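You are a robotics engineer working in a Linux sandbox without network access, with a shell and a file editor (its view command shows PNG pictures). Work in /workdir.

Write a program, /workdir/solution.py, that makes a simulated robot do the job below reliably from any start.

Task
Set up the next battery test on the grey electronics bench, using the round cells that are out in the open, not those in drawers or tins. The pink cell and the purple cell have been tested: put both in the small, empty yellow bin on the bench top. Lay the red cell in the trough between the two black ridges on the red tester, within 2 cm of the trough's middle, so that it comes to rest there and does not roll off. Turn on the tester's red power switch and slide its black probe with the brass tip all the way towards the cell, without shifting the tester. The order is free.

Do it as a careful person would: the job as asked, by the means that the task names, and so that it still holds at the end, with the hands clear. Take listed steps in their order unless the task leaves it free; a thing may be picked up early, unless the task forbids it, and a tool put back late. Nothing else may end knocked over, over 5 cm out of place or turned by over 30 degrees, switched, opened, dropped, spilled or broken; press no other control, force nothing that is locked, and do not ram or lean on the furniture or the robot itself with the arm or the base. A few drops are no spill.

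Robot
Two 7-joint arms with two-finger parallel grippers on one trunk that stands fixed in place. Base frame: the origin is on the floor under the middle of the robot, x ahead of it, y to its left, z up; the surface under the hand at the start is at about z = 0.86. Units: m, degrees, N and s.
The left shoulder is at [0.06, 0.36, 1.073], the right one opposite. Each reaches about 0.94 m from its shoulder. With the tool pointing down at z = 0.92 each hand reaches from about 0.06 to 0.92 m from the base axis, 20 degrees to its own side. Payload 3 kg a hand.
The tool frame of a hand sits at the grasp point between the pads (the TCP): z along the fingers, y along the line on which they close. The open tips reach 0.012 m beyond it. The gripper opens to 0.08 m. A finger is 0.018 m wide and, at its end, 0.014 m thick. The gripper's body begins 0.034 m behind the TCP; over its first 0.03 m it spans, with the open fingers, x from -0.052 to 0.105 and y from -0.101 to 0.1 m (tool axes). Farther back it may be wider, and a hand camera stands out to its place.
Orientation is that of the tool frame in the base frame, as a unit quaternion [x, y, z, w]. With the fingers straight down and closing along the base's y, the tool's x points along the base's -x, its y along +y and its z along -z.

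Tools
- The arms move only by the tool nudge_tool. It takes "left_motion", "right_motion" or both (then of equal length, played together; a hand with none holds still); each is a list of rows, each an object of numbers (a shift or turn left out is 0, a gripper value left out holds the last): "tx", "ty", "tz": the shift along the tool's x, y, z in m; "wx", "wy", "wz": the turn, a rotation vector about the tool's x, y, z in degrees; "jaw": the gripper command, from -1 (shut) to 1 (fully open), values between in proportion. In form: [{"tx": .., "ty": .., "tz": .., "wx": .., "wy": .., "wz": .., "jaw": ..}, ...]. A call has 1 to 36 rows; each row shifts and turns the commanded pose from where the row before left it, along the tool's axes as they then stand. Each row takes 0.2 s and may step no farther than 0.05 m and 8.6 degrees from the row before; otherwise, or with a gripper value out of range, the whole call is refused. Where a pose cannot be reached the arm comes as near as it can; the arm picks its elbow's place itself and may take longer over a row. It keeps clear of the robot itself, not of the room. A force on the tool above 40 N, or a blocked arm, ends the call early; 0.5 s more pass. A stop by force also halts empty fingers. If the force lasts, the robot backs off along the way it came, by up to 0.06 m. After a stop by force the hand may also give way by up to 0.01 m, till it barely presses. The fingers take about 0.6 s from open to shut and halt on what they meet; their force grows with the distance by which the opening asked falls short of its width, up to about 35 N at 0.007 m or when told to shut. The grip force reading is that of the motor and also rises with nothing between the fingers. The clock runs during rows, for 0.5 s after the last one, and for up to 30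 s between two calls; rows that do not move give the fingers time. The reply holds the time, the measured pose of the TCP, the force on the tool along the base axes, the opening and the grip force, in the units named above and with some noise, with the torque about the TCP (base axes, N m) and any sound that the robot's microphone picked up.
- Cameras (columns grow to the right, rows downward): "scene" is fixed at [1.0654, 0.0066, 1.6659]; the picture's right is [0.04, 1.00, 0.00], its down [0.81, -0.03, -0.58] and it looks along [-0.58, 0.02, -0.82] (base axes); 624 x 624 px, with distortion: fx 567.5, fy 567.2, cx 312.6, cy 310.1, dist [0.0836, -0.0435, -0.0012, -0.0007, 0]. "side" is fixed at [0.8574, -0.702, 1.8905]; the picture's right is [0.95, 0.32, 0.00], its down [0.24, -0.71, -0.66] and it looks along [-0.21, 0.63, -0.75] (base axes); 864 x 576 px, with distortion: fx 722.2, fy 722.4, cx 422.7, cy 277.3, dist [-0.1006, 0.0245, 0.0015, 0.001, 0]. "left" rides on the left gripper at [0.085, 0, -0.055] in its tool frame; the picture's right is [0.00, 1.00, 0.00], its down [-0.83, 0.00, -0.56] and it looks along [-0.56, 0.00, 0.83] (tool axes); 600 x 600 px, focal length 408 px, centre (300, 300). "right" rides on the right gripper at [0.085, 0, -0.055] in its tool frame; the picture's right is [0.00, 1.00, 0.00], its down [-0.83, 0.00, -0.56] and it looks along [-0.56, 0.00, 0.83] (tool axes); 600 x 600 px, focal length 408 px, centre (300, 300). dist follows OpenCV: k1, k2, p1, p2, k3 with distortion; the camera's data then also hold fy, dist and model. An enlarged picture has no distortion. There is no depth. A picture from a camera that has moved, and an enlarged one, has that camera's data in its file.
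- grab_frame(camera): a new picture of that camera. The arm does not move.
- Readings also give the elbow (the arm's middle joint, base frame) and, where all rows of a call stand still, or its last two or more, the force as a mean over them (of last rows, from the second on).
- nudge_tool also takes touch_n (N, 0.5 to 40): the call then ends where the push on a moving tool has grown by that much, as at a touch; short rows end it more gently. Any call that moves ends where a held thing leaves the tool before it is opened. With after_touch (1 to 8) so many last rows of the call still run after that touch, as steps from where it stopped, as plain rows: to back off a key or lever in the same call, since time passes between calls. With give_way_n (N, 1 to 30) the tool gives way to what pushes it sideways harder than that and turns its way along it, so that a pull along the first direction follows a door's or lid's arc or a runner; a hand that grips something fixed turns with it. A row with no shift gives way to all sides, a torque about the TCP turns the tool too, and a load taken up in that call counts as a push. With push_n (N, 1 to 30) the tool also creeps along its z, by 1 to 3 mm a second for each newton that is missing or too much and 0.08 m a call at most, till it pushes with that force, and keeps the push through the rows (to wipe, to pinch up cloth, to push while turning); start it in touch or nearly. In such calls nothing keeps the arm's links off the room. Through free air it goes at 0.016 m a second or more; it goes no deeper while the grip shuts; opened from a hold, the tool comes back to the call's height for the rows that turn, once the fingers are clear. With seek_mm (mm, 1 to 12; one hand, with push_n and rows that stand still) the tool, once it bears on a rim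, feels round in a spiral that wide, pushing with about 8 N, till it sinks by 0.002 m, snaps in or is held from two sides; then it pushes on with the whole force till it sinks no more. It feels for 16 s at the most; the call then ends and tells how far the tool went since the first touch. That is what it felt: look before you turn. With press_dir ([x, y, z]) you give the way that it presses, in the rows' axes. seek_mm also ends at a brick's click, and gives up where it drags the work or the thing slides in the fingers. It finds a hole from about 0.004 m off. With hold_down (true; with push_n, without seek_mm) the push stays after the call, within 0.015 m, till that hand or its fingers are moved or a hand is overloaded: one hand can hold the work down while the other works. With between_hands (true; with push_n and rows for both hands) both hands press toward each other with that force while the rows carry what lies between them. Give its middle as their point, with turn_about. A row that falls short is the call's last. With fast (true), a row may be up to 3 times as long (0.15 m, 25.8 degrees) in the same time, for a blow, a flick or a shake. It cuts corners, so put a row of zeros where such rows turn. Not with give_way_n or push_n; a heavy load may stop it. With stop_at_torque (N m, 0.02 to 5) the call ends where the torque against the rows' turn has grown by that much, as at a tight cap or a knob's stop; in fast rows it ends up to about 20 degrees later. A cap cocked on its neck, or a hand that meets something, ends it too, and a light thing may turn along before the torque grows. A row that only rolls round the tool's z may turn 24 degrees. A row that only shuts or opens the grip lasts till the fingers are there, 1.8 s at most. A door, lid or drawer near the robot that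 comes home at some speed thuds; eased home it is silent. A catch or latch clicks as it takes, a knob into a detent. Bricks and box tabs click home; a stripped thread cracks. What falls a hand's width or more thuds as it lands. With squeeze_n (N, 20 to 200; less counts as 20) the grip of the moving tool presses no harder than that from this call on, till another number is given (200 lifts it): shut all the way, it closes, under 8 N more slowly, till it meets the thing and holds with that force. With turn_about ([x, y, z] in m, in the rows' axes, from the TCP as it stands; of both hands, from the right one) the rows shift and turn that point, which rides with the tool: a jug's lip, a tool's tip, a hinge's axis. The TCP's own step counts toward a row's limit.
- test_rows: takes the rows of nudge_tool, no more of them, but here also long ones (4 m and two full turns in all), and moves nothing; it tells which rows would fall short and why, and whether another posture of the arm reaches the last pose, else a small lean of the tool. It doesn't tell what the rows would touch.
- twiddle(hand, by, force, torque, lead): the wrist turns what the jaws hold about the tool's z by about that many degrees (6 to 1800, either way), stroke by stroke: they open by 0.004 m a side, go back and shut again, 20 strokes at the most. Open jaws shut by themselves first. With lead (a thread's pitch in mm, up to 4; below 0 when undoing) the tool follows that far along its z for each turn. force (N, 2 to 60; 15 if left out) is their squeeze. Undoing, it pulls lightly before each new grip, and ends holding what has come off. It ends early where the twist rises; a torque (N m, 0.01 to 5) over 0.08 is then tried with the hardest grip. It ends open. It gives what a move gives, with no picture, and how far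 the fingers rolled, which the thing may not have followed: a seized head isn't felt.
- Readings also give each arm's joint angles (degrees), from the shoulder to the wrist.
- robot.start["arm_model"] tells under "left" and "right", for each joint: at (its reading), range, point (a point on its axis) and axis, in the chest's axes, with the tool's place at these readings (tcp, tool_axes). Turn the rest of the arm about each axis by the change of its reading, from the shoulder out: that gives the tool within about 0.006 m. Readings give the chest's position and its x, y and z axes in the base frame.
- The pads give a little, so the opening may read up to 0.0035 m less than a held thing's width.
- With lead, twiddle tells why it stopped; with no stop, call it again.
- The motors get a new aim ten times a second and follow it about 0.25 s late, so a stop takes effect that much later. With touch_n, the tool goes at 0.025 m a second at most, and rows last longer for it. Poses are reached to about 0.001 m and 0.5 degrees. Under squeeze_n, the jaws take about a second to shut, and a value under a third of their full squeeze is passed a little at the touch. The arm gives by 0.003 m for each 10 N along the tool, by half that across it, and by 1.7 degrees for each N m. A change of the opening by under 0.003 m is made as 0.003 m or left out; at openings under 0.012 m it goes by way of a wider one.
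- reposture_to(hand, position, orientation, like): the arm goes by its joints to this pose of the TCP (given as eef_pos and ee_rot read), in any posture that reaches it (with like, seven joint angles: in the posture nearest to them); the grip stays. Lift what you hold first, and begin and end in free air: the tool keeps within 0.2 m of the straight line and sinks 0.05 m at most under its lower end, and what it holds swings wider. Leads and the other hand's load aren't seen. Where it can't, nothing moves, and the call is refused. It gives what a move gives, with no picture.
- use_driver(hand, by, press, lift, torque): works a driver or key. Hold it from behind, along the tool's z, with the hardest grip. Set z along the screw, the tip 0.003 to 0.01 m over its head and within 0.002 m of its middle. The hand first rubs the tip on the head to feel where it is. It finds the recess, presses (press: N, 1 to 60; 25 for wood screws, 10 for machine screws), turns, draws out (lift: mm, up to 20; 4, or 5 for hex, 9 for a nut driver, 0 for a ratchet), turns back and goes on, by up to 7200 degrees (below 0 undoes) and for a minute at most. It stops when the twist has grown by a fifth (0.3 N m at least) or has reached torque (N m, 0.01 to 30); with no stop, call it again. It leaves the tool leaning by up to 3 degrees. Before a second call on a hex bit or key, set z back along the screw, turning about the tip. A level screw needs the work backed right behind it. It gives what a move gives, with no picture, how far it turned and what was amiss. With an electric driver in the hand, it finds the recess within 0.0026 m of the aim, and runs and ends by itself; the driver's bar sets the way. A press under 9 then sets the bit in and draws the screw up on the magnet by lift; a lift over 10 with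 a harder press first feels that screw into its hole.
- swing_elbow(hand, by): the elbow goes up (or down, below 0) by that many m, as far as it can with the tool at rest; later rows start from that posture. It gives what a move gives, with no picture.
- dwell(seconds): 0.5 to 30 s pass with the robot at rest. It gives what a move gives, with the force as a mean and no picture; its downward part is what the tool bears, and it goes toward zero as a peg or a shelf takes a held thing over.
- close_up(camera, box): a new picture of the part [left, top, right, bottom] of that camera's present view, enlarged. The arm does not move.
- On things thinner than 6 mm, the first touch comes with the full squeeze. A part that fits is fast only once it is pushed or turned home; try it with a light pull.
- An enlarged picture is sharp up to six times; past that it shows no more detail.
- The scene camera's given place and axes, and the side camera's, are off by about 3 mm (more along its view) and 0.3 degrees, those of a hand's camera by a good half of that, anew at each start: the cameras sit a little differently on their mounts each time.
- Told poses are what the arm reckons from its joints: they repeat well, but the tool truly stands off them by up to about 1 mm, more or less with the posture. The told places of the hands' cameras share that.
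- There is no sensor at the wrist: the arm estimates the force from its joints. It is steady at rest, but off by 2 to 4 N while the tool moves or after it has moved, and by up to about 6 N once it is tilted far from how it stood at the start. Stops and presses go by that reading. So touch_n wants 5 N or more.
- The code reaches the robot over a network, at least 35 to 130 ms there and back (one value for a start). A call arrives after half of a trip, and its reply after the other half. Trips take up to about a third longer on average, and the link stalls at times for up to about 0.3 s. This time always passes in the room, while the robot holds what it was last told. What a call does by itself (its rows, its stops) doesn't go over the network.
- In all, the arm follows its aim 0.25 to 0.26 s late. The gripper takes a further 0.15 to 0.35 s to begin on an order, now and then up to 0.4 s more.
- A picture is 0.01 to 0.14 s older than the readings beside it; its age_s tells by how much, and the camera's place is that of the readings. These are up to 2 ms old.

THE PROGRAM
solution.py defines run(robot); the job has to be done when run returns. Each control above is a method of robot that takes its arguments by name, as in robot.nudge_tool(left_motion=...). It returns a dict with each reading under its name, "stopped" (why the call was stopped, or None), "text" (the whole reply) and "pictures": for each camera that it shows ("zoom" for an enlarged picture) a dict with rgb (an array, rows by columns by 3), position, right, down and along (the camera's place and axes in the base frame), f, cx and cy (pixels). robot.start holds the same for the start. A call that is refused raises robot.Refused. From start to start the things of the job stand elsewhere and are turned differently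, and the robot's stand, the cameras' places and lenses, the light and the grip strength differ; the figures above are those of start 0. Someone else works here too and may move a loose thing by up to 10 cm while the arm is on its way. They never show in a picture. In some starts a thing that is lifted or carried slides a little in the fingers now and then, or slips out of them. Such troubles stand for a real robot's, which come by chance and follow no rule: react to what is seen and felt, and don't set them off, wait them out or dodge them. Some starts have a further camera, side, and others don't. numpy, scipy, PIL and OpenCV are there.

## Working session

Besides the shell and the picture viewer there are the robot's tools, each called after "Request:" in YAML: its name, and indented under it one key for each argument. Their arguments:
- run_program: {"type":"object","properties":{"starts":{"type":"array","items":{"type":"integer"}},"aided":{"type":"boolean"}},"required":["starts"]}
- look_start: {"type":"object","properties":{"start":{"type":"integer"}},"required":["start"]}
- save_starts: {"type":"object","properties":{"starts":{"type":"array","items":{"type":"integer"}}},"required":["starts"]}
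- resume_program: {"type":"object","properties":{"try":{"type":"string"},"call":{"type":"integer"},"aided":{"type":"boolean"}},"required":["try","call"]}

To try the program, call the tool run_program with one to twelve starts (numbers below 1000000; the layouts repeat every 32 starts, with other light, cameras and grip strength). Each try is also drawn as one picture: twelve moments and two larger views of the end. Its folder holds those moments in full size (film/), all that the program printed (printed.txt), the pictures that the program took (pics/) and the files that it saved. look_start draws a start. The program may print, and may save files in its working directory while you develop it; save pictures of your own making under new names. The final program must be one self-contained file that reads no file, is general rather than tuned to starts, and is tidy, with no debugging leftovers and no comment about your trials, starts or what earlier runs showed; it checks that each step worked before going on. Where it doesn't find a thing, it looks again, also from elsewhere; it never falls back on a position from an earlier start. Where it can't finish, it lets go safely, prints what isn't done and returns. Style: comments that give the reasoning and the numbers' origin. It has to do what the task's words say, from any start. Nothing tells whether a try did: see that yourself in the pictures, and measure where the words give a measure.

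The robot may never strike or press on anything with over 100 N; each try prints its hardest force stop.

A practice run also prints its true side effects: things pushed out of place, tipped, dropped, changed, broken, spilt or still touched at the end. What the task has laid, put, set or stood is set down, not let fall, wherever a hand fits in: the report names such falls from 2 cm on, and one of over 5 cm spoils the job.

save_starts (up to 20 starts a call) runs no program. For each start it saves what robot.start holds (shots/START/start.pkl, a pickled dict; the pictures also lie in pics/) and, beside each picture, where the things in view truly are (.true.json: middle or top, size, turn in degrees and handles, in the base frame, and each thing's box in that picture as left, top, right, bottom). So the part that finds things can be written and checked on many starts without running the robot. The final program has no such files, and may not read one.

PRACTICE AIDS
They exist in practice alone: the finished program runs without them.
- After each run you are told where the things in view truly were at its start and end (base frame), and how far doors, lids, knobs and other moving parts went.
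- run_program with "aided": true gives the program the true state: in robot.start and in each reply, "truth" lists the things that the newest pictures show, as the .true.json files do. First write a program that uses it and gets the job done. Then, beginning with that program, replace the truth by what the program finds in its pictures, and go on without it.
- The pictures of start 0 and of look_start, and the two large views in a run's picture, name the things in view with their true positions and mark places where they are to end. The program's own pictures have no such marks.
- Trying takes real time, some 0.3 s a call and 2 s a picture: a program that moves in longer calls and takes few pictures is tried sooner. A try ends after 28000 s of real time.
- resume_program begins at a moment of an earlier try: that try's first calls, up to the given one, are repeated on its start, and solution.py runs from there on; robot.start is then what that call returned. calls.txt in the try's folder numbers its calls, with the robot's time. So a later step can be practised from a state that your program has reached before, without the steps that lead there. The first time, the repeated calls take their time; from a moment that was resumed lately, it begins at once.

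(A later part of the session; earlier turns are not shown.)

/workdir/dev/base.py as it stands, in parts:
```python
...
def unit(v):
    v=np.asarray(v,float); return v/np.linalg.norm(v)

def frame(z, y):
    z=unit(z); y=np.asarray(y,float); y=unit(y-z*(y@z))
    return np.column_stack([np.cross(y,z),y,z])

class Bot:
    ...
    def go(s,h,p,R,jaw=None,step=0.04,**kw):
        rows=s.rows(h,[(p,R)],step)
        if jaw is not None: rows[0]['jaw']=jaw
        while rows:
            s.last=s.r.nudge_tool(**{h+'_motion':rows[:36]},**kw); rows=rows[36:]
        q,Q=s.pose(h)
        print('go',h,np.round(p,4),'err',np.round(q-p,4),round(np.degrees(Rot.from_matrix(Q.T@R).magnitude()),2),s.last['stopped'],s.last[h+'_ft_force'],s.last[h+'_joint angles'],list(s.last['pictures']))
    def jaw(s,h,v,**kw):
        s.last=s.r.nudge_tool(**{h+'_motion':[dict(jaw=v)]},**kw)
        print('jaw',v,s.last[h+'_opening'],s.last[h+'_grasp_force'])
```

Request:
run_program:
  starts: [0]
  aided: true

```text
start 0: the program ran to its end; ended at 14 s after 18 calls; force stops 0; side effects: none; picture: runs/002_start0/film.png
truly, at the start (base frame, m): lithium cell middle [0.695, 0.048, 0.869], turned 116.0 degrees; bin top [0.577, -0.082, 0.864], turned 0.0 degrees; lithium cell middle [0.544, 0.144, 0.869], turned 101.0 degrees; lithium cell middle [0.56, 0.05, 0.869], turned -90.0 degrees; tester trough top [0.835, -0.027, 0.89], turned -90.0 degrees; cell tester power switch middle [0.773, -0.085, 0.903], turned to -0.0 degrees (shut 0.0, open 50.0); cell tester probe middle [0.835, -0.092, 0.908], slid to 0.0 (shut 0.0, open 0.02); breadboard middle [0.532, -0.235, 0.864], turned -83.0 degrees; memory chip middle [0.514, -0.334, 0.864], turned -102.0 degrees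; screwdriver middle [0.632, -0.289, 0.871], turned -103.0 degrees; panel jack middle [0.61, 0.3, 0.87], turned -90.0 degrees; memory chip middle [0.513, -0.417, 0.864], turned -80.0 degrees; servo middle [0.602, -0.424, 0.874], turned -86.0 degrees; parts bin middle [0.577, -0.082, 0.89], turned 0.0 degrees; lithium cell middle [0.52, 0.4, 0.869], turned 180.0 degrees; bench power supply power switch middle [0.787, 0.395, 0.917], turned to -0.0 degrees (shut 0.0, open 50.0)
truly, at the end (base frame, m): lithium cell middle [0.695, 0.048, 0.869], turned 116.0 degrees; bin top [0.577, -0.082, 0.864], turned 0.0 degrees; lithium cell middle [0.544, 0.144, 0.869], turned 101.0 degrees; lithium cell middle [0.56, 0.05, 0.869], turned -90.0 degrees; tester trough top [0.835, -0.027, 0.89], turned -90.0 degrees; cell tester power switch middle [0.773, -0.085, 0.903], turned to -0.0 degrees (shut 0.0, open 50.0); cell tester probe middle [0.835, -0.092, 0.908], slid to 0.0 (shut 0.0, open 0.02); cell tester middle [0.81, -0.03, 0.886], turned -90.0 degrees; battery pack middle [0.905, -0.23, 0.913], turned -90.0 degrees; pack charger start button middle [0.82, -0.278, 0.904], slid to -0.0 (shut 0.0, open 0.003); pack charger middle [0.87, -0.27, 0.883], turned -90.0 degrees; screwdriver middle [0.632, -0.289, 0.871], turned -103.0 degrees; parts bin middle [0.577, -0.082, 0.89], turned 0.0 degrees; pack charger power switch middle [0.815, -0.345, 0.914], turned to -0.0 degrees (shut 0.0, open 50.0); pack charger current dial middle [0.905, -0.33, 0.911], turned to 0.0 degrees (shut 0.0, open 180.0); breadboard middle [0.532, -0.235, 0.864], turned -83.0 degrees
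truly, parts that move: cell tester power switch turns from 0 (shut) to 50 (open) degrees: -0 at the start, -0 to -0 on the way, -0 at the end; cell tester probe slides from 0 (shut) to 20 (open) mm: 0 at the start, 0 to 0 on the way, 0 at the end; bench power supply power switch turns from 0 (shut) to 50 (open) degrees: -0 at the start, -0 to -0 on the way, -0 at the end; pack charger start button slides from 0 (shut) to 3 (open) mm: -0 at the start, -0 to -0 on the way, -0 at the end; pack charger power switch turns from 0 (shut) to 50 (open) degrees: -0 at the start, -0 to -0 on the way, -0 at the end; pack charger current dial turns from 0 (shut) to 180 (open) degrees: 0 at the start, 0 to 0 on the way, 0 at the end
go left [0.5  0.35 1.2 ] err [-0.0008  0.0001 -0.0001] 0.26 None [0.7, 0.1, -0.4] [1.4, -22.1, -0.1, 122.8, 0.0, 79.1, 1.3] []
time_s: 1.2
left_eef_pos: [0.4992, 0.3501, 1.1999]
left_ee_rot: [0.0, 1.0, -0.001, 0.002]
left_ft_force: [0.7, 0.1, -0.4]
left_wrist_torque: [0.06, -0.01, 0.09]
left_opening: 0.08
left_grasp_force: 0.1
left_joint angles: [1.4, -22.1, -0.1, 122.8, 0.0, 79.1, 1.3]
left_elbow: [0.0179, 0.361, 1.3971]
right_eef_pos: [0.5242, -0.2721, 1.1684]
right_ee_rot: [0.001, 1.0, 0.0, -0.001]
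right_ft_force: [0.3, 0.2, -0.6]
right_wrist_torque: [-0.02, -0.11, -0.16]
right_opening: 0.08
right_grasp_force: 0.0
right_joint angles: [4.9, -16.0, 5.2, 121.6, 1.5, 74.4, 9.6]
right_elbow: [0.0509, -0.353, 1.3991]
left joints allow a turn about the tool's z of: [220.0, -120.0]
chest position: [0.0001, -0.0, 1.0729]
chest axes: [[1.0, 0.0, -0.0001], [0.0, 1.0, 0.0], [0.0001, 0.0, 1.0]]
go right [ 0.74 -0.04  1.06] err [-0.0003 -0.0002  0.0009] 0.11 None [-0.5, 0.2, -0.6] [18.5, 41.8, 11.3, 58.9, -7.7, 80.0, 28.5] []
taken ['right']
go right [ 0.76 -0.04  0.98] err [ 0.0011 -0.0004  0.0005] 0.11 None [-0.2, 1.5, 1.1] [18.5, 48.9, 10.4, 58.5, -8.2, 73.3, 27.9] []
taken ['right']
2.00 times; it has an f, cx and cy of its own ['zoom']
4.74 times; it has an f, cx and cy of its own ['zoom']
4.18 times; it has an f, cx and cy of its own ['zoom']
go right [ 0.7  -0.04  1.06] err [ 0.0351  0.0002 -0.0463] 17.49 None [-1.0, 1.7, -1.7] [21.3, 64.5, 10.2, 23.6, -3.8, 103.4, 26.0] []
taken ['right']
go right [ 0.74 -0.04  0.97] err [-0.0011  0.0005 -0.0001] 0.28 None [1.5, 0.3, 2.4] [27.1, 31.3, -1.5, 98.1, -27.4, 26.1, 48.2] []
taken ['right']
1.90 times; it has an f, cx and cy of its own ['zoom']
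go right [ 0.78 -0.12  1.  ] err [ 0.0001 -0.0007  0.0008] 0.29 None [0.4, 0.6, 0.2] [-9.6, 38.5, 34.2, 85.4, -16.9, 46.4, -63.1] []
taken ['right']
taken ['side']
taken ['scene']
taken ['left']
```

```bash
cd /workdir; ls -R runs/002_start0 | head -70; cat runs/002_start0/calls.txt | cut -c1-200
```

```text
runs/002_start0:
calls.txt
film
film.png
log.pkl
pics
printed.txt
solution.py

runs/002_start0/film:
00_0s.png
01_0s.png
02_6s.png
03_6s.png
04_6s.png
05_14s.png
06_14s.png
07_14s.png
08_14s.png
09_14s.png
10_14s.png
11_14s.png

runs/002_start0/pics:
000_left.json
000_left.png
000_right.json
000_right.png
000_scene.json
000_scene.png
000_side.json
000_side.png
003_right.json
003_right.png
006_right.json
006_right.png
007_zoom.json
007_zoom.png
008_zoom.json
008_zoom.png
009_zoom.json
009_zoom.png
011_right.json
011_right.png
013_right.json
013_right.png
014_zoom.json
014_zoom.png
017_right.json
017_right.png
018_side.json
018_side.png
019_scene.json
019_scene.png
020_left.json
020_left.png
1 1.2 s nudge_tool
2 4.4 s nudge_tool
3 4.4 s grab_frame
4 6.4 s nudge_tool
5 6.5 s grab_frame
6 6.6 s close_up
7 6.7 s close_up
8 6.8 s close_up
9 8.0 s nudge_tool
10 8.1 s grab_frame
11 10.3 s nudge_tool
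12 10.4 s grab_frame
13 10.5 s close_up
14 13.7 s nudge_tool
15 13.8 s grab_frame
16 13.8 s grab_frame
17 13.9 s grab_frame
18 14.0 s grab_frame
```

View /workdir/runs/002_start0/film.png

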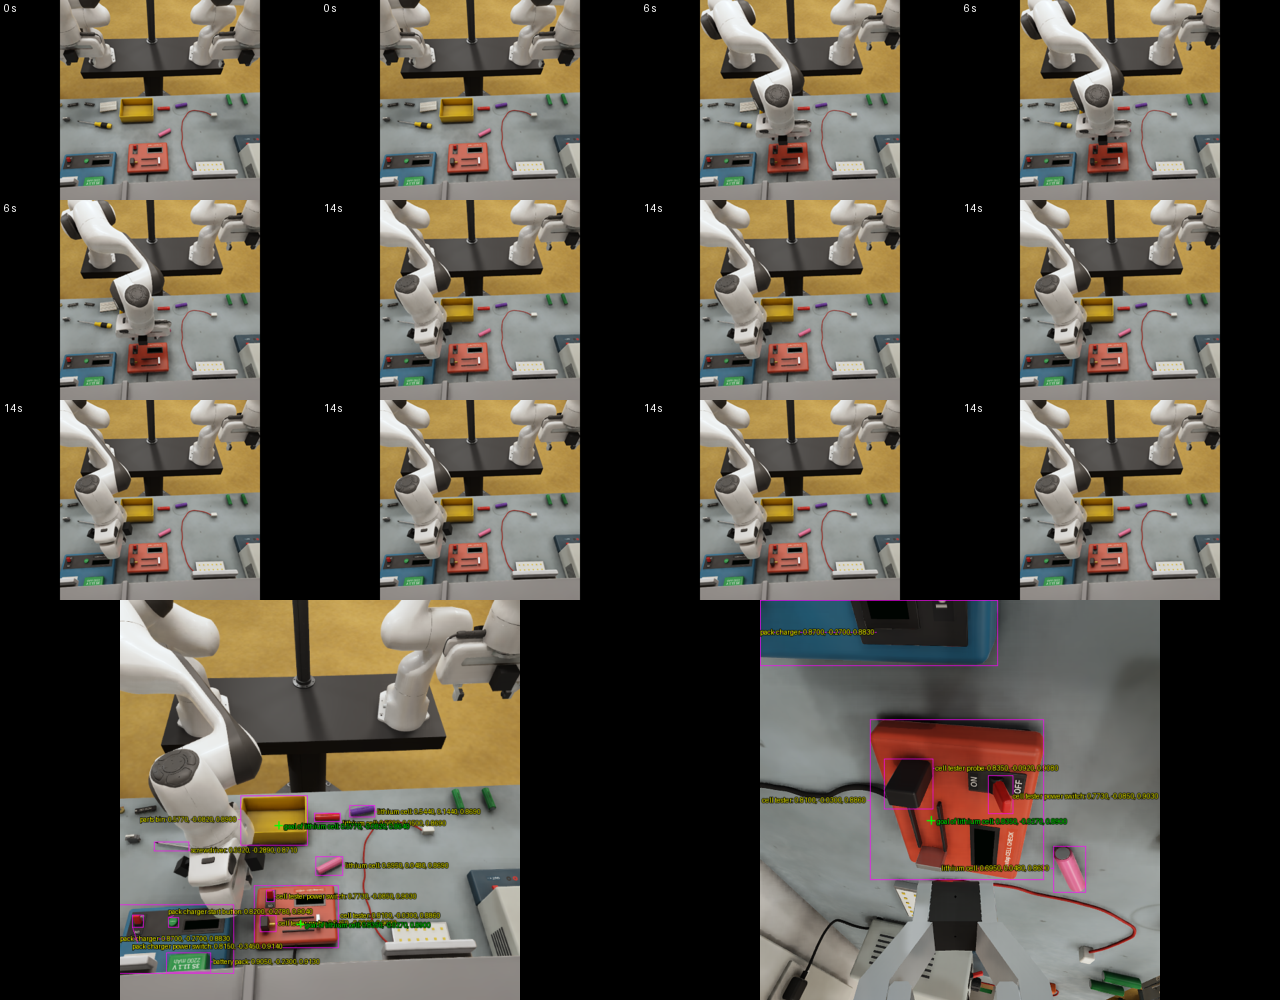

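```bash
cd /workdir; cat > dev/m.py <<'E'
import sys, cv2, numpy as np
# usage: m.py out cols size files...
out,cols,size=sys.argv[1],int(sys.argv[2]),int(sys.argv[3])
ims=[]
for f in sys.argv[4:]:
    a=cv2.imread(f); s=size/max(a.shape[:2]); a=cv2.resize(a,None,fx=s,fy=s,interpolation=cv2.INTER_AREA if s<1 else cv2.INTER_CUBIC)
    b=np.zeros((size,size,3),np.uint8); b[:a.shape[0],:a.shape[1]]=a[:size,:size]
    p=f.split('/'); cv2.putText(b,(p[1] if len(p)>2 else '')+' '+p[-1][:-4],(5,16),0,0.5,(0,255,0),1); ims.append(b)
while len(ims)%cols: ims.append(np.zeros_like(ims[0]))
cv2.imwrite(out,np.vstack([np.hstack(ims[i:i+cols]) for i in range(0,len(ims),cols)]))
E
P=runs/002_start0/pics; python3 dev/m.py dev/a.png 3 600 $P/003_right.png $P/006_right.png $P/007_zoom.png $P/008_zoom.png $P/009_zoom.png $P/011_right.png;  python3 dev/m.py dev/b.png 3 600 $P/013_right.png $P/014_zoom.png $P/017_right.png $P/018_side.png $P/019_scene.png $P/020_left.png; cat $P/007_zoom.json $P/008_zoom.json; python3 - <<'E'
import pickle
l=pickle.load(open('/workdir/runs/002_start0/log.pkl','rb'))
print(l[1].keys()); 
for t in l[1]['truth']: print(t)
print(l[2]['pictures']['zoom']['rgb'].shape, l[3]['pictures']['zoom']['rgb'].shape)
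E
```

```text
{"position": [0.6758, -0.04, 1.0365], "right": [0.001, 1.0, -0.0], "down": [0.8268, -0.0007, 0.5626], "along": [0.5626, -0.0006, -0.8268], "f": 816.7, "cx": 400.0, "cy": 400.0, "age_s": 0.136}{"position": [0.8574, -0.702, 1.8905], "right": [0.9462, 0.3236, 0.0], "down": [0.2426, -0.7092, -0.662], "along": [-0.2142, 0.6263, -0.7495], "f": 3423.0, "cx": -80.3, "cy": -250.1, "age_s": 0.114}dict_keys(['stopped', 'text', 'taken', 'truth', 'pictures'])
{'name': 'lithium cell', 'centre': [0.695, 0.048, 0.869], 'size': [0.065, 0.018, 0.018], 'yaw': 116.0, 'tilt': 154, 'foot_top_z': [0.857, 0.882]}
{'name': 'bin', 'top': [0.577, -0.082, 0.864], 'size': [0.099, 0.154], 'yaw': 0.0}
{'name': 'lithium cell', 'centre': [0.544, 0.144, 0.869], 'size': [0.065, 0.018, 0.018], 'yaw': 101.0, 'tilt': 0, 'foot_top_z': [0.86, 0.878]}
{'name': 'lithium cell', 'centre': [0.56, 0.05, 0.869], 'size': [0.065, 0.018, 0.018], 'yaw': -90.0, 'tilt': 0, 'foot_top_z': [0.86, 0.878]}
{'name': 'tester trough', 'top': [0.835, -0.027, 0.89], 'size': [0.08, 0.024], 'yaw': -90.0}
{'name': 'cell tester power switch', 'centre': [0.773, -0.085, 0.903], 'handles': [[0.77, -0.085, 0.909]], 'moves': 'turns', 'axis': [0.0, 1.0, 0.0], 'pivot': [0.778, -0.085, 0.892], 'now': -0.0, 'shut_open': [0.0, 50.0]}
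{'name': 'cell tester probe', 'centre': [0.835, -0.092, 0.908], 'handles': [[0.835, -0.092, 0.916]], 'moves': 'slides', 'axis': [0.0, 1.0, 0.0], 'now': 0.0, 'shut_open': [0.0, 0.02]}
{'name': 'cell tester', 'centre': [0.81, -0.03, 0.886], 'size': [0.17, 0.12, 0.052], 'yaw': -90.0, 'tilt': 0, 'foot_top_z': [0.86, 0.912]}
{'name': 'parts bin', 'centre': [0.577, -0.082, 0.89], 'size': [0.105, 0.16, 0.06], 'yaw': 0.0, 'tilt': 0, 'foot_top_z': [0.86, 0.92]}
{'name': 'panel lead', 'centre': [0.693, 0.166, 0.863], 'corners': [[0.84, 0.137, 0.862], [0.88, 0.17, 0.867], [0.61, 0.286, 0.869], [0.579, 0.186, 0.862]], 'top_z': 0.869}
{'name': 'battery pack', 'centre': [0.905, -0.23, 0.913], 'size': [0.07, 0.036, 0.026], 'yaw': -90.0, 'tilt': 0, 'foot_top_z': [0.9, 0.926]}
{'name': 'pack charger start button', 'centre': [0.82, -0.278, 0.904], 'handles': [[0.82, -0.278, 0.907]], 'moves': 'slides', 'axis': [0.0, 0.0, -1.0], 'now': -0.0, 'shut_open': [0.0, 0.003]}
{'name': 'screwdriver', 'centre': [0.632, -0.289, 0.871], 'size': [0.173, 0.021, 0.025], 'yaw': -103.0, 'tilt': 30, 'foot_top_z': [0.855, 0.887]}
{'name': 'pack charger', 'centre': [0.87, -0.27, 0.883], 'size': [0.21, 0.17, 0.046], 'yaw': -90.0, 'tilt': 0, 'foot_top_z': [0.86, 0.906]}
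{'name': 'cell tester cord', 'centre': [1.048, -0.024, 0.882], 'corners': [[0.87, -0.03, 0.875], [1.154, -0.032, 0.908], [1.154, -0.032, 0.923], [0.87, -0.03, 0.875]], 'top_z': 0.98}
{'name': 'led panel', 'centre': [0.88, 0.23, 0.866], 'size': [0.12, 0.09, 0.012], 'yaw': -90.0, 'tilt': 0, 'foot_top_z': [0.86, 0.872]}
(600, 600, 3) (576, 864, 3)
```

View /workdir/dev/a.png

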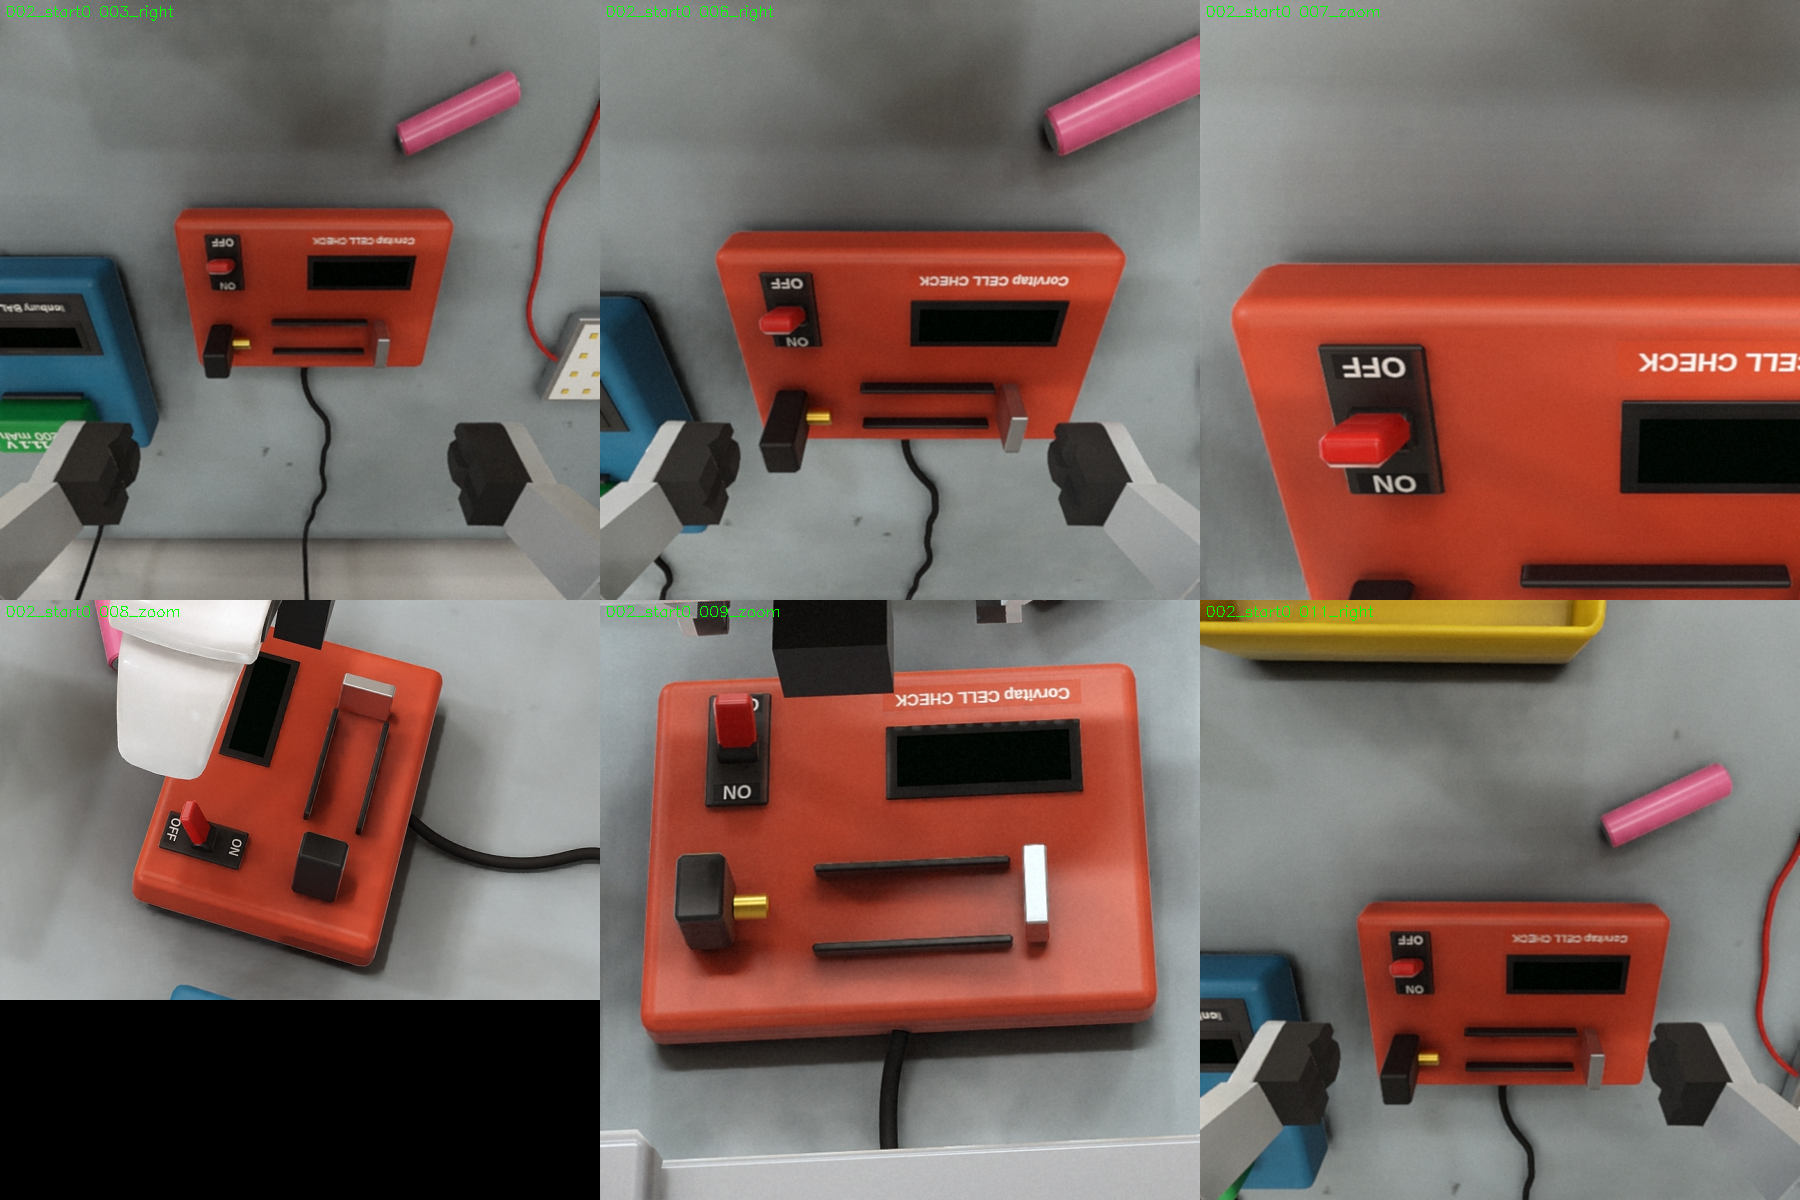

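View /workdir/dev/b.png

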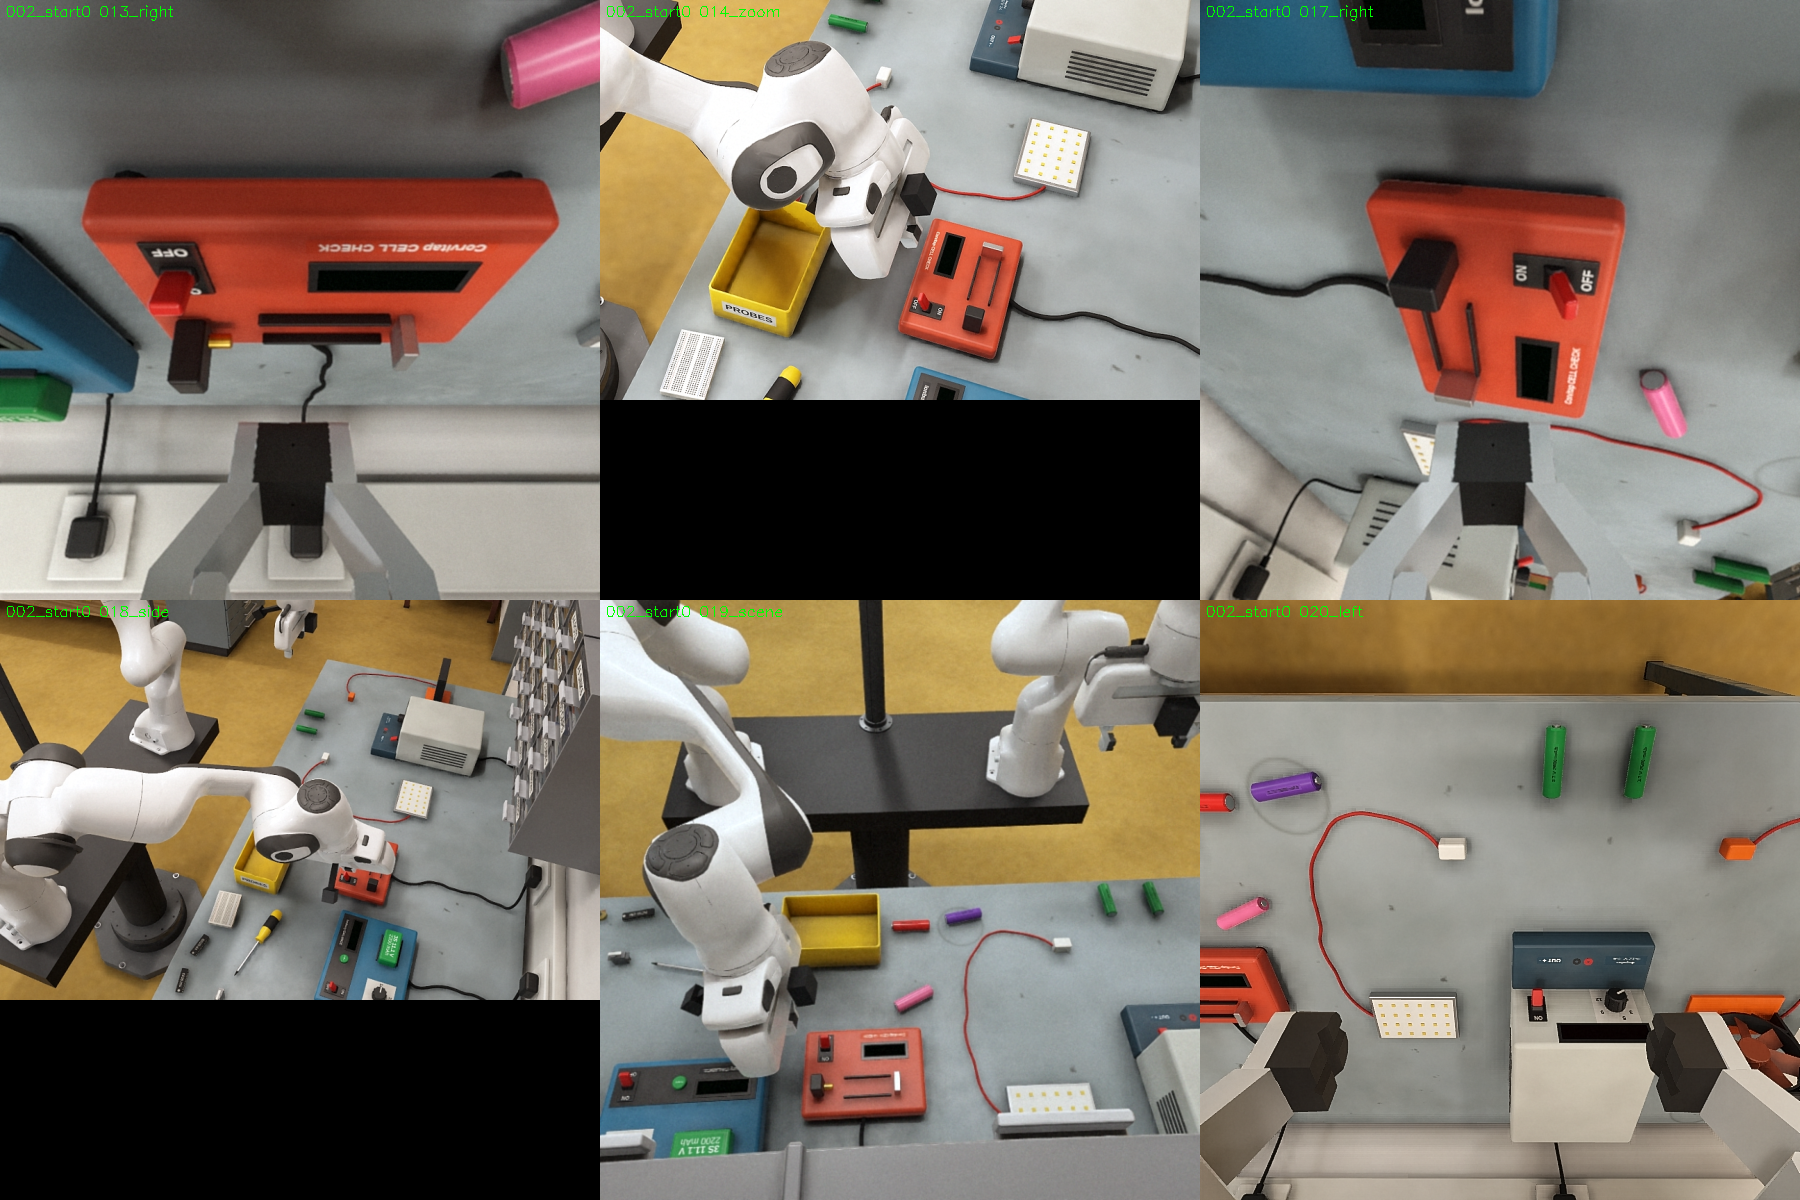

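```bash
cd /workdir; cat > dev/cam.py <<'E'
import numpy as np, cv2, json
def load(f):
    c=json.load(open(f[:-4]+'.json')); c={k:(np.array(v) if isinstance(v,list) else v) for k,v in c.items()}
    c['rgb']=cv2.imread(f)[:,:,::-1].copy(); return c
def proj(c,P):
    P=np.asarray(P,float); d=P-c['position']
    z=d@c['along']; x=d@c['right']/z; y=d@c['down']/z
    if c.get('dist') is not None:
        k1,k2,p1,p2,k3=c['dist']; r=x*x+y*y; g=1+r*(k1+r*(k2+r*k3))
        x,y=x*g+2*p1*x*y+p2*(r+2*x*x), y*g+p1*(r+2*y*y)+2*p2*x*y
    return np.stack([c['cx']+c['f']*x,c['cy']+c.get('fy',c['f'])*y],-1)
def ray(c,uv):
    uv=np.asarray(uv,float); x=(uv[...,0]-c['cx'])/c['f']; y=(uv[...,1]-c['cy'])/c.get('fy',c['f'])
    if c.get('dist') is not None:
        K=np.eye(3); q=cv2.undistortPoints(np.stack([x,y],-1).reshape(-1,1,2),K,np.array(c['dist'])).reshape(uv.shape); x,y=q[...,0],q[...,1]
    return x[...,None]*c['right']+y[...,None]*c['down']+c['along']
def onz(c,uv,z):
    r=ray(c,uv); return c['position']+r*((z-c['position'][2])/r[...,2])[...,None]
def ortho(c,x0,x1,y0,y1,z,res):
    X,Y=np.meshgrid(np.arange(x0,x1,res),np.arange(y0,y1,res),indexing='ij')
    uv=proj(c,np.stack([X,Y,np.full_like(X,z)],-1)).astype(np.float32)-0.5
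    return cv2.remap(c['rgb'],uv[...,0],uv[...,1],cv2.INTER_CUBIC)
def tri(obs):
    A=np.zeros((3,3)); b=np.zeros(3)
    for c,uv in obs:
        r=ray(c,uv); r/=np.linalg.norm(r); M=np.eye(3)-np.outer(r,r); A+=M; b+=M@c['position']
    p=np.linalg.solve(A,b); return p,[np.round(proj(c,p)-uv,1) for c,uv in obs]
E
python3 - <<'E'
import sys; sys.path.insert(0,'dev')
from cam import *
P='runs/002_start0/pics/'
ims=[]
for n in ['006_right','017_right','009_zoom','008_zoom']:
    c=load(P+n+'.png'); o=ortho(c,0.73,0.89,-0.13,0.07,0.89,0.00025).copy()
    for i in range(0,o.shape[0],40): cv2.line(o,(0,i),(o.shape[1],i),(0,255,255) if i%200==0 else (120,160,160),1); cv2.putText(o,'%.2f'%(0.73+i*0.00025),(0,i-2),0,0.4,(255,255,0))
    for j in range(0,o.shape[1],40): cv2.line(o,(j,0),(j,o.shape[0]),(120,160,160),1); cv2.putText(o,'%.2f'%(-0.13+j*0.00025),(j,12),0,0.35,(255,255,0))
    ims.append(o)
cv2.imwrite('dev/a.png',np.vstack([np.hstack(ims[:2]),np.hstack(ims[2:])])[:,:,::-1])
E
```

```text
(no output)
```

View /workdir/dev/a.png

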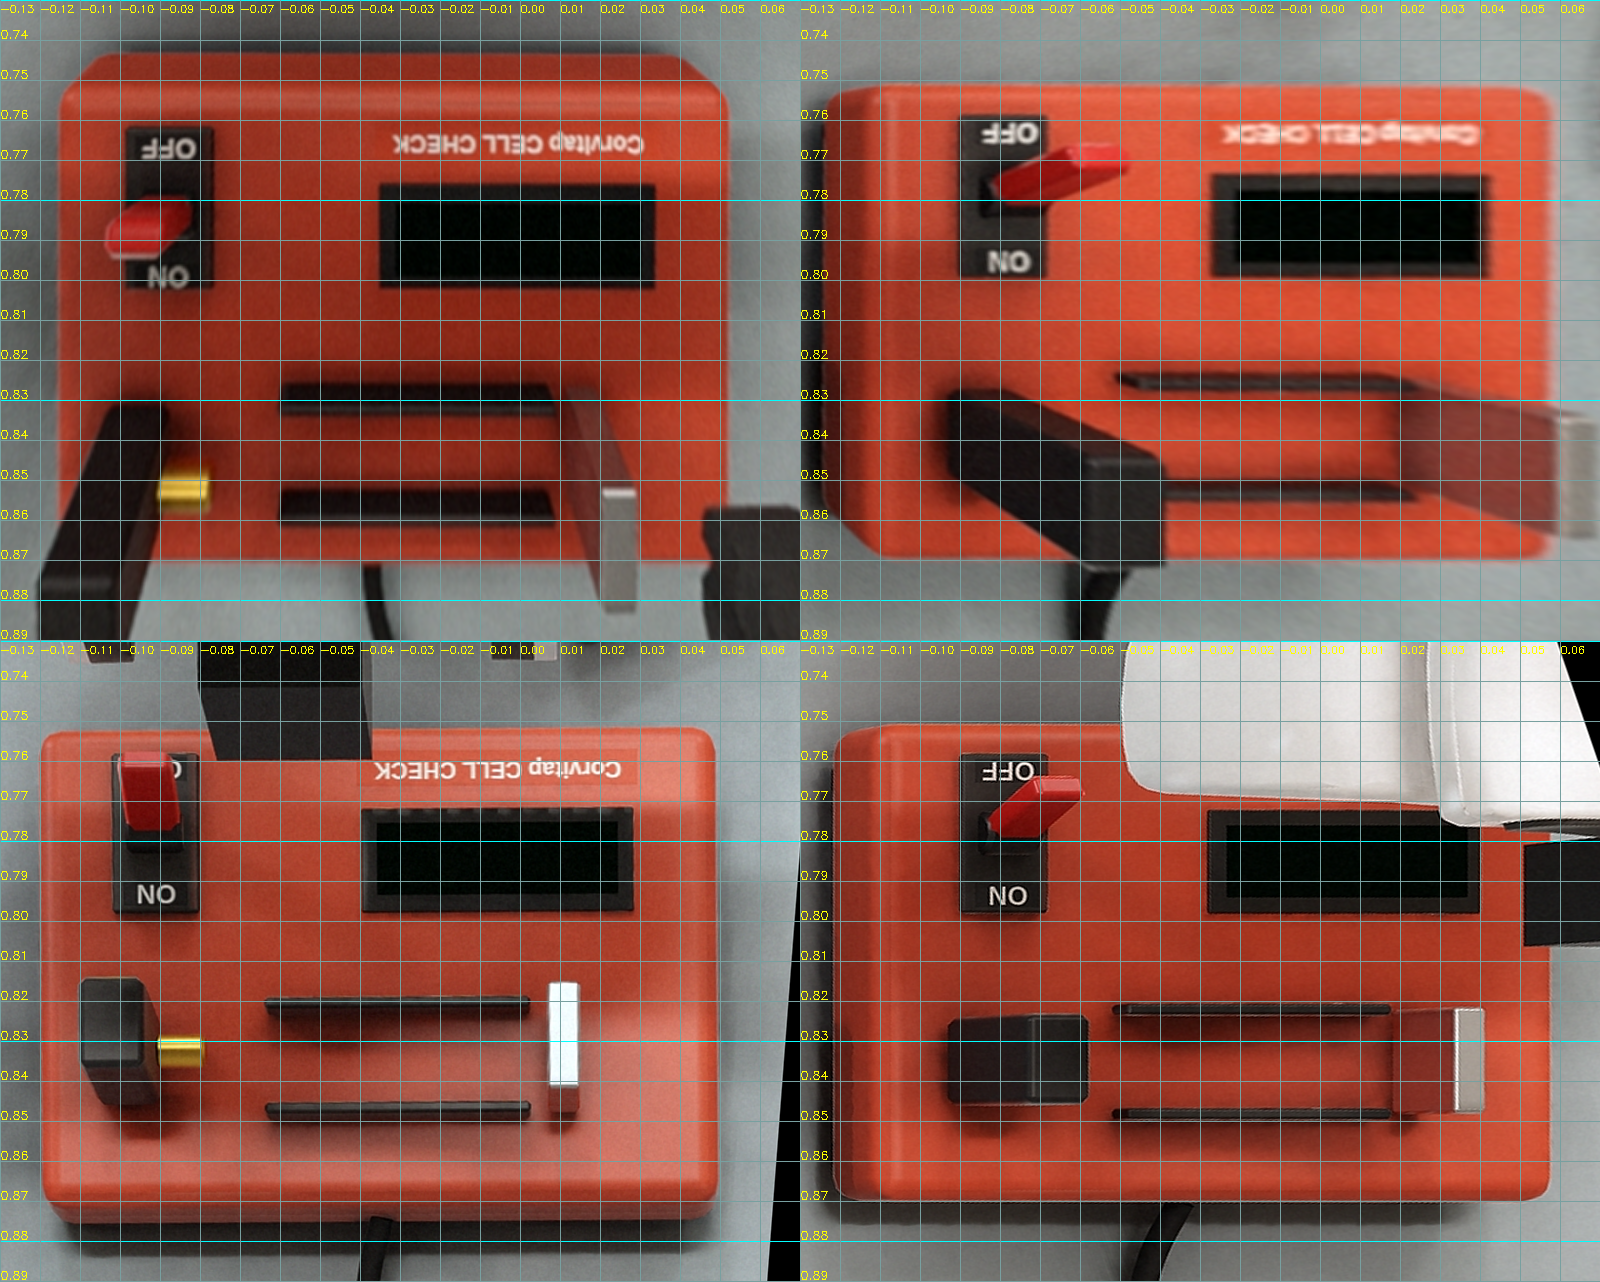

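```bash
cd /workdir; cat dev/base.py > solution.py; cat >> solution.py <<'E'
import pickle
def run(robot):
    b=Bot(robot); log=[]
    def pic(c,box=None):
        r=robot.grab_frame(camera=c) if box is None else robot.close_up(camera=c,box=box)
        log.append((dict((k,v) for k,v in b.last.items() if k!='pictures'),r))
    sc=robot.start['pictures']['scene']
    def box(p,h):
        d=np.array(p)-sc['position']; z=d@sc['along']; u=sc['cx']+sc['f']*(d@sc['right'])/z; v=sc['cy']+sc['f']*(d@sc['down'])/z
        return [int(u-h),int(v-h),int(u+h),int(v+h)]
    D=frame([0,0,-1],[0,1,0])
    b.go('left',[0.45,0.45,1.2],D)
    P=np.array([0.68,0.0,1.15]); v=unit(sc['position']-P)
    z=unit(np.cross([0,1,0],v))
    T=P+0.04*z
    b.go('right',T,frame(z,[0,1,0])); b.last=robot.dwell(seconds=0.5)
    pic('scene',box(P,130))
    b.jaw('right',-0.55); b.last=robot.dwell(seconds=0.5)
    pic('scene',box(T,52))
    b.go('right',T,frame(z,v)); b.last=robot.dwell(seconds=0.5)
    pic('scene',box(P,130))
    pic('scene',box(T,52))
    b.go('right',T,frame(z,[0,-1,0])); b.last=robot.dwell(seconds=0.5)
    pic('scene',box(P,130))
    for j in (1,0,-0.55,-1):
        b.jaw('right',j); b.last=robot.dwell(seconds=0.5)
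        pic('right')
        pic('right',[150,300,450,600])
    pickle.dump(log,open('log.pkl','wb'))
E
```

```text
(no output)
```

Request:
run_program:
  starts: [0]
  aided: true

```text
start 0: the program ran to its end; ended at 28 s after 30 calls; force stops 0; side effects: none; picture: runs/003_start0/film.png
truly, at the start (base frame, m): lithium cell middle [0.695, 0.048, 0.869], turned 116.0 degrees; bin top [0.577, -0.082, 0.864], turned 0.0 degrees; lithium cell middle [0.544, 0.144, 0.869], turned 101.0 degrees; lithium cell middle [0.56, 0.05, 0.869], turned -90.0 degrees; tester trough top [0.835, -0.027, 0.89], turned -90.0 degrees; cell tester power switch middle [0.773, -0.085, 0.903], turned to -0.0 degrees (shut 0.0, open 50.0); cell tester probe middle [0.835, -0.092, 0.908], slid to 0.0 (shut 0.0, open 0.02); breadboard middle [0.532, -0.235, 0.864], turned -83.0 degrees; memory chip middle [0.514, -0.334, 0.864], turned -102.0 degrees; screwdriver middle [0.632, -0.289, 0.871], turned -103.0 degrees; panel jack middle [0.61, 0.3, 0.87], turned -90.0 degrees; memory chip middle [0.513, -0.417, 0.864], turned -80.0 degrees; servo middle [0.602, -0.424, 0.874], turned -86.0 degrees; parts bin middle [0.577, -0.082, 0.89], turned 0.0 degrees; lithium cell middle [0.52, 0.4, 0.869], turned 180.0 degrees; bench power supply power switch middle [0.787, 0.395, 0.917], turned to -0.0 degrees (shut 0.0, open 50.0)
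truly, at the end (base frame, m): lithium cell middle [0.695, 0.048, 0.869], turned 116.0 degrees; bin top [0.577, -0.082, 0.864], turned 0.0 degrees; lithium cell middle [0.544, 0.144, 0.869], turned 101.0 degrees; lithium cell middle [0.56, 0.05, 0.869], turned -90.0 degrees; tester trough top [0.835, -0.027, 0.89], turned -90.0 degrees; cell tester power switch middle [0.773, -0.085, 0.903], turned to -0.0 degrees (shut 0.0, open 50.0); cell tester probe middle [0.835, -0.092, 0.908], slid to 0.0 (shut 0.0, open 0.02); cell tester middle [0.81, -0.03, 0.886], turned -90.0 degrees; parts bin middle [0.577, -0.082, 0.89], turned 0.0 degrees; panel lead middle [0.693, 0.166, 0.863]; lithium cell middle [0.52, 0.48, 0.869], turned 180.0 degrees; lithium cell middle [0.52, 0.4, 0.869], turned 180.0 degrees; screwdriver middle [0.632, -0.289, 0.871], turned -103.0 degrees; battery pack middle [0.905, -0.23, 0.913], turned -90.0 degrees; pack charger start button middle [0.82, -0.278, 0.904], slid to -0.0 (shut 0.0, open 0.003); led panel middle [0.88, 0.23, 0.866], turned -90.0 degrees
truly, parts that move: cell tester power switch turns from 0 (shut) to 50 (open) degrees: -0 at the start, -0 to -0 on the way, -0 at the end; cell tester probe slides from 0 (shut) to 20 (open) mm: 0 at the start, 0 to 0 on the way, 0 at the end; bench power supply power switch turns from 0 (shut) to 50 (open) degrees: -0 at the start, -0 to -0 on the way, -0 at the end; pack charger start button slides from 0 (shut) to 3 (open) mm: -0 at the start, -0 to -0 on the way, -0 at the end
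go left [0.45 0.45 1.2 ] err [-0.0009  0.0009  0.0001] 0.26 None [1.6, 0.8, -0.7] [-3.7, -29.4, -7.5, 128.6, -3.6, 80.4, -9.7] []
go right [0.712  0.     1.1261] err [-0.0003 -0.0005  0.0011] 0.31 None [-0.5, 2.1, -0.3] [17.5, 17.9, 14.2, 100.7, -68.4, 29.3, 81.7] []
jaw -0.55 0.0177 0.0
go right [0.712  0.     1.1261] err [-0.0003 -0.0003  0.0003] 0.27 None [-1.5, 1.4, 0.9] [90.1, 38.5, -68.3, 106.4, 14.5, 11.9, 118.7] []
go right [0.712  0.     1.1261] err [ 0.0005 -0.0002 -0.0006] 54.35 None [-1.5, 0.8, -0.3] [95.4, 86.3, -100.3, 99.6, 90.1, 46.4, 118.9] []
jaw 1 0.08 0.1
jaw 0 0.0401 0.0
jaw -0.55 0.0181 0.0
jaw -1 0.0 27.0
```

```bash
cd /workdir; python3 - <<'E'
import sys,pickle; sys.path.insert(0,'dev')
from cam import *
from scipy.spatial.transform import Rotation as Rot
L=pickle.load(open('runs/003_start0/log.pkl','rb'))
def view(k,ax,rng,zr,res,grid,off=0):
    st,r=L[k]; c=r['pictures']['zoom']; p=np.array(st['right_eef_pos']); R=Rot.from_quat(st['right_ee_rot']).as_matrix()
    Z,A=np.meshgrid(np.arange(zr[0],zr[1],res),np.arange(-rng,rng,res),indexing='ij')
    P=p+Z[...,None]*R[:,2]+A[...,None]*R[:,ax]
    uv=proj(c,P).astype(np.float32)-0.5
    o=cv2.remap(c['rgb'],uv[...,0],uv[...,1],cv2.INTER_CUBIC)
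    n=int(round(grid/res))
    for i in range(0,o.shape[0],n): cv2.line(o,(0,i),(o.shape[1],i),(0,200,200),1); cv2.putText(o,'%.0f'%(1000*(zr[0]+i*res)),(0,i-2),0,0.4,(255,0,0))
    for j in range(0,o.shape[1],n): cv2.line(o,(j,0),(j,o.shape[0]),(0,200,200),1); cv2.putText(o,'%.0f'%(1000*(-rng+j*res)),(j,12),0,0.35,(255,0,0))
    return o
a=view(0,1,0.14,(-0.16,0.04),0.28/896,0.02); b=view(2,0,0.14,(-0.16,0.04),0.28/896,0.02)
c=view(1,1,0.035,(-0.035,0.02),0.07/896,0.005); d=view(3,0,0.035,(-0.035,0.02),0.07/896,0.005)
cv2.imwrite('dev/a.png',np.vstack([np.hstack([a[:,:896],b[:,:896]]),np.hstack([c[:,:896],d[:,:896]])])[:,:,::-1])
ims=[list(r['pictures'].values())[0]['rgb'] for s,r in L[5:]]
cv2.imwrite('dev/b.png',cv2.resize(np.vstack([np.hstack(ims[0::2]),np.hstack(ims[1::2])]),None,fx=0.8,fy=0.8)[:,:,::-1])
E
```

```text
(no output)
```

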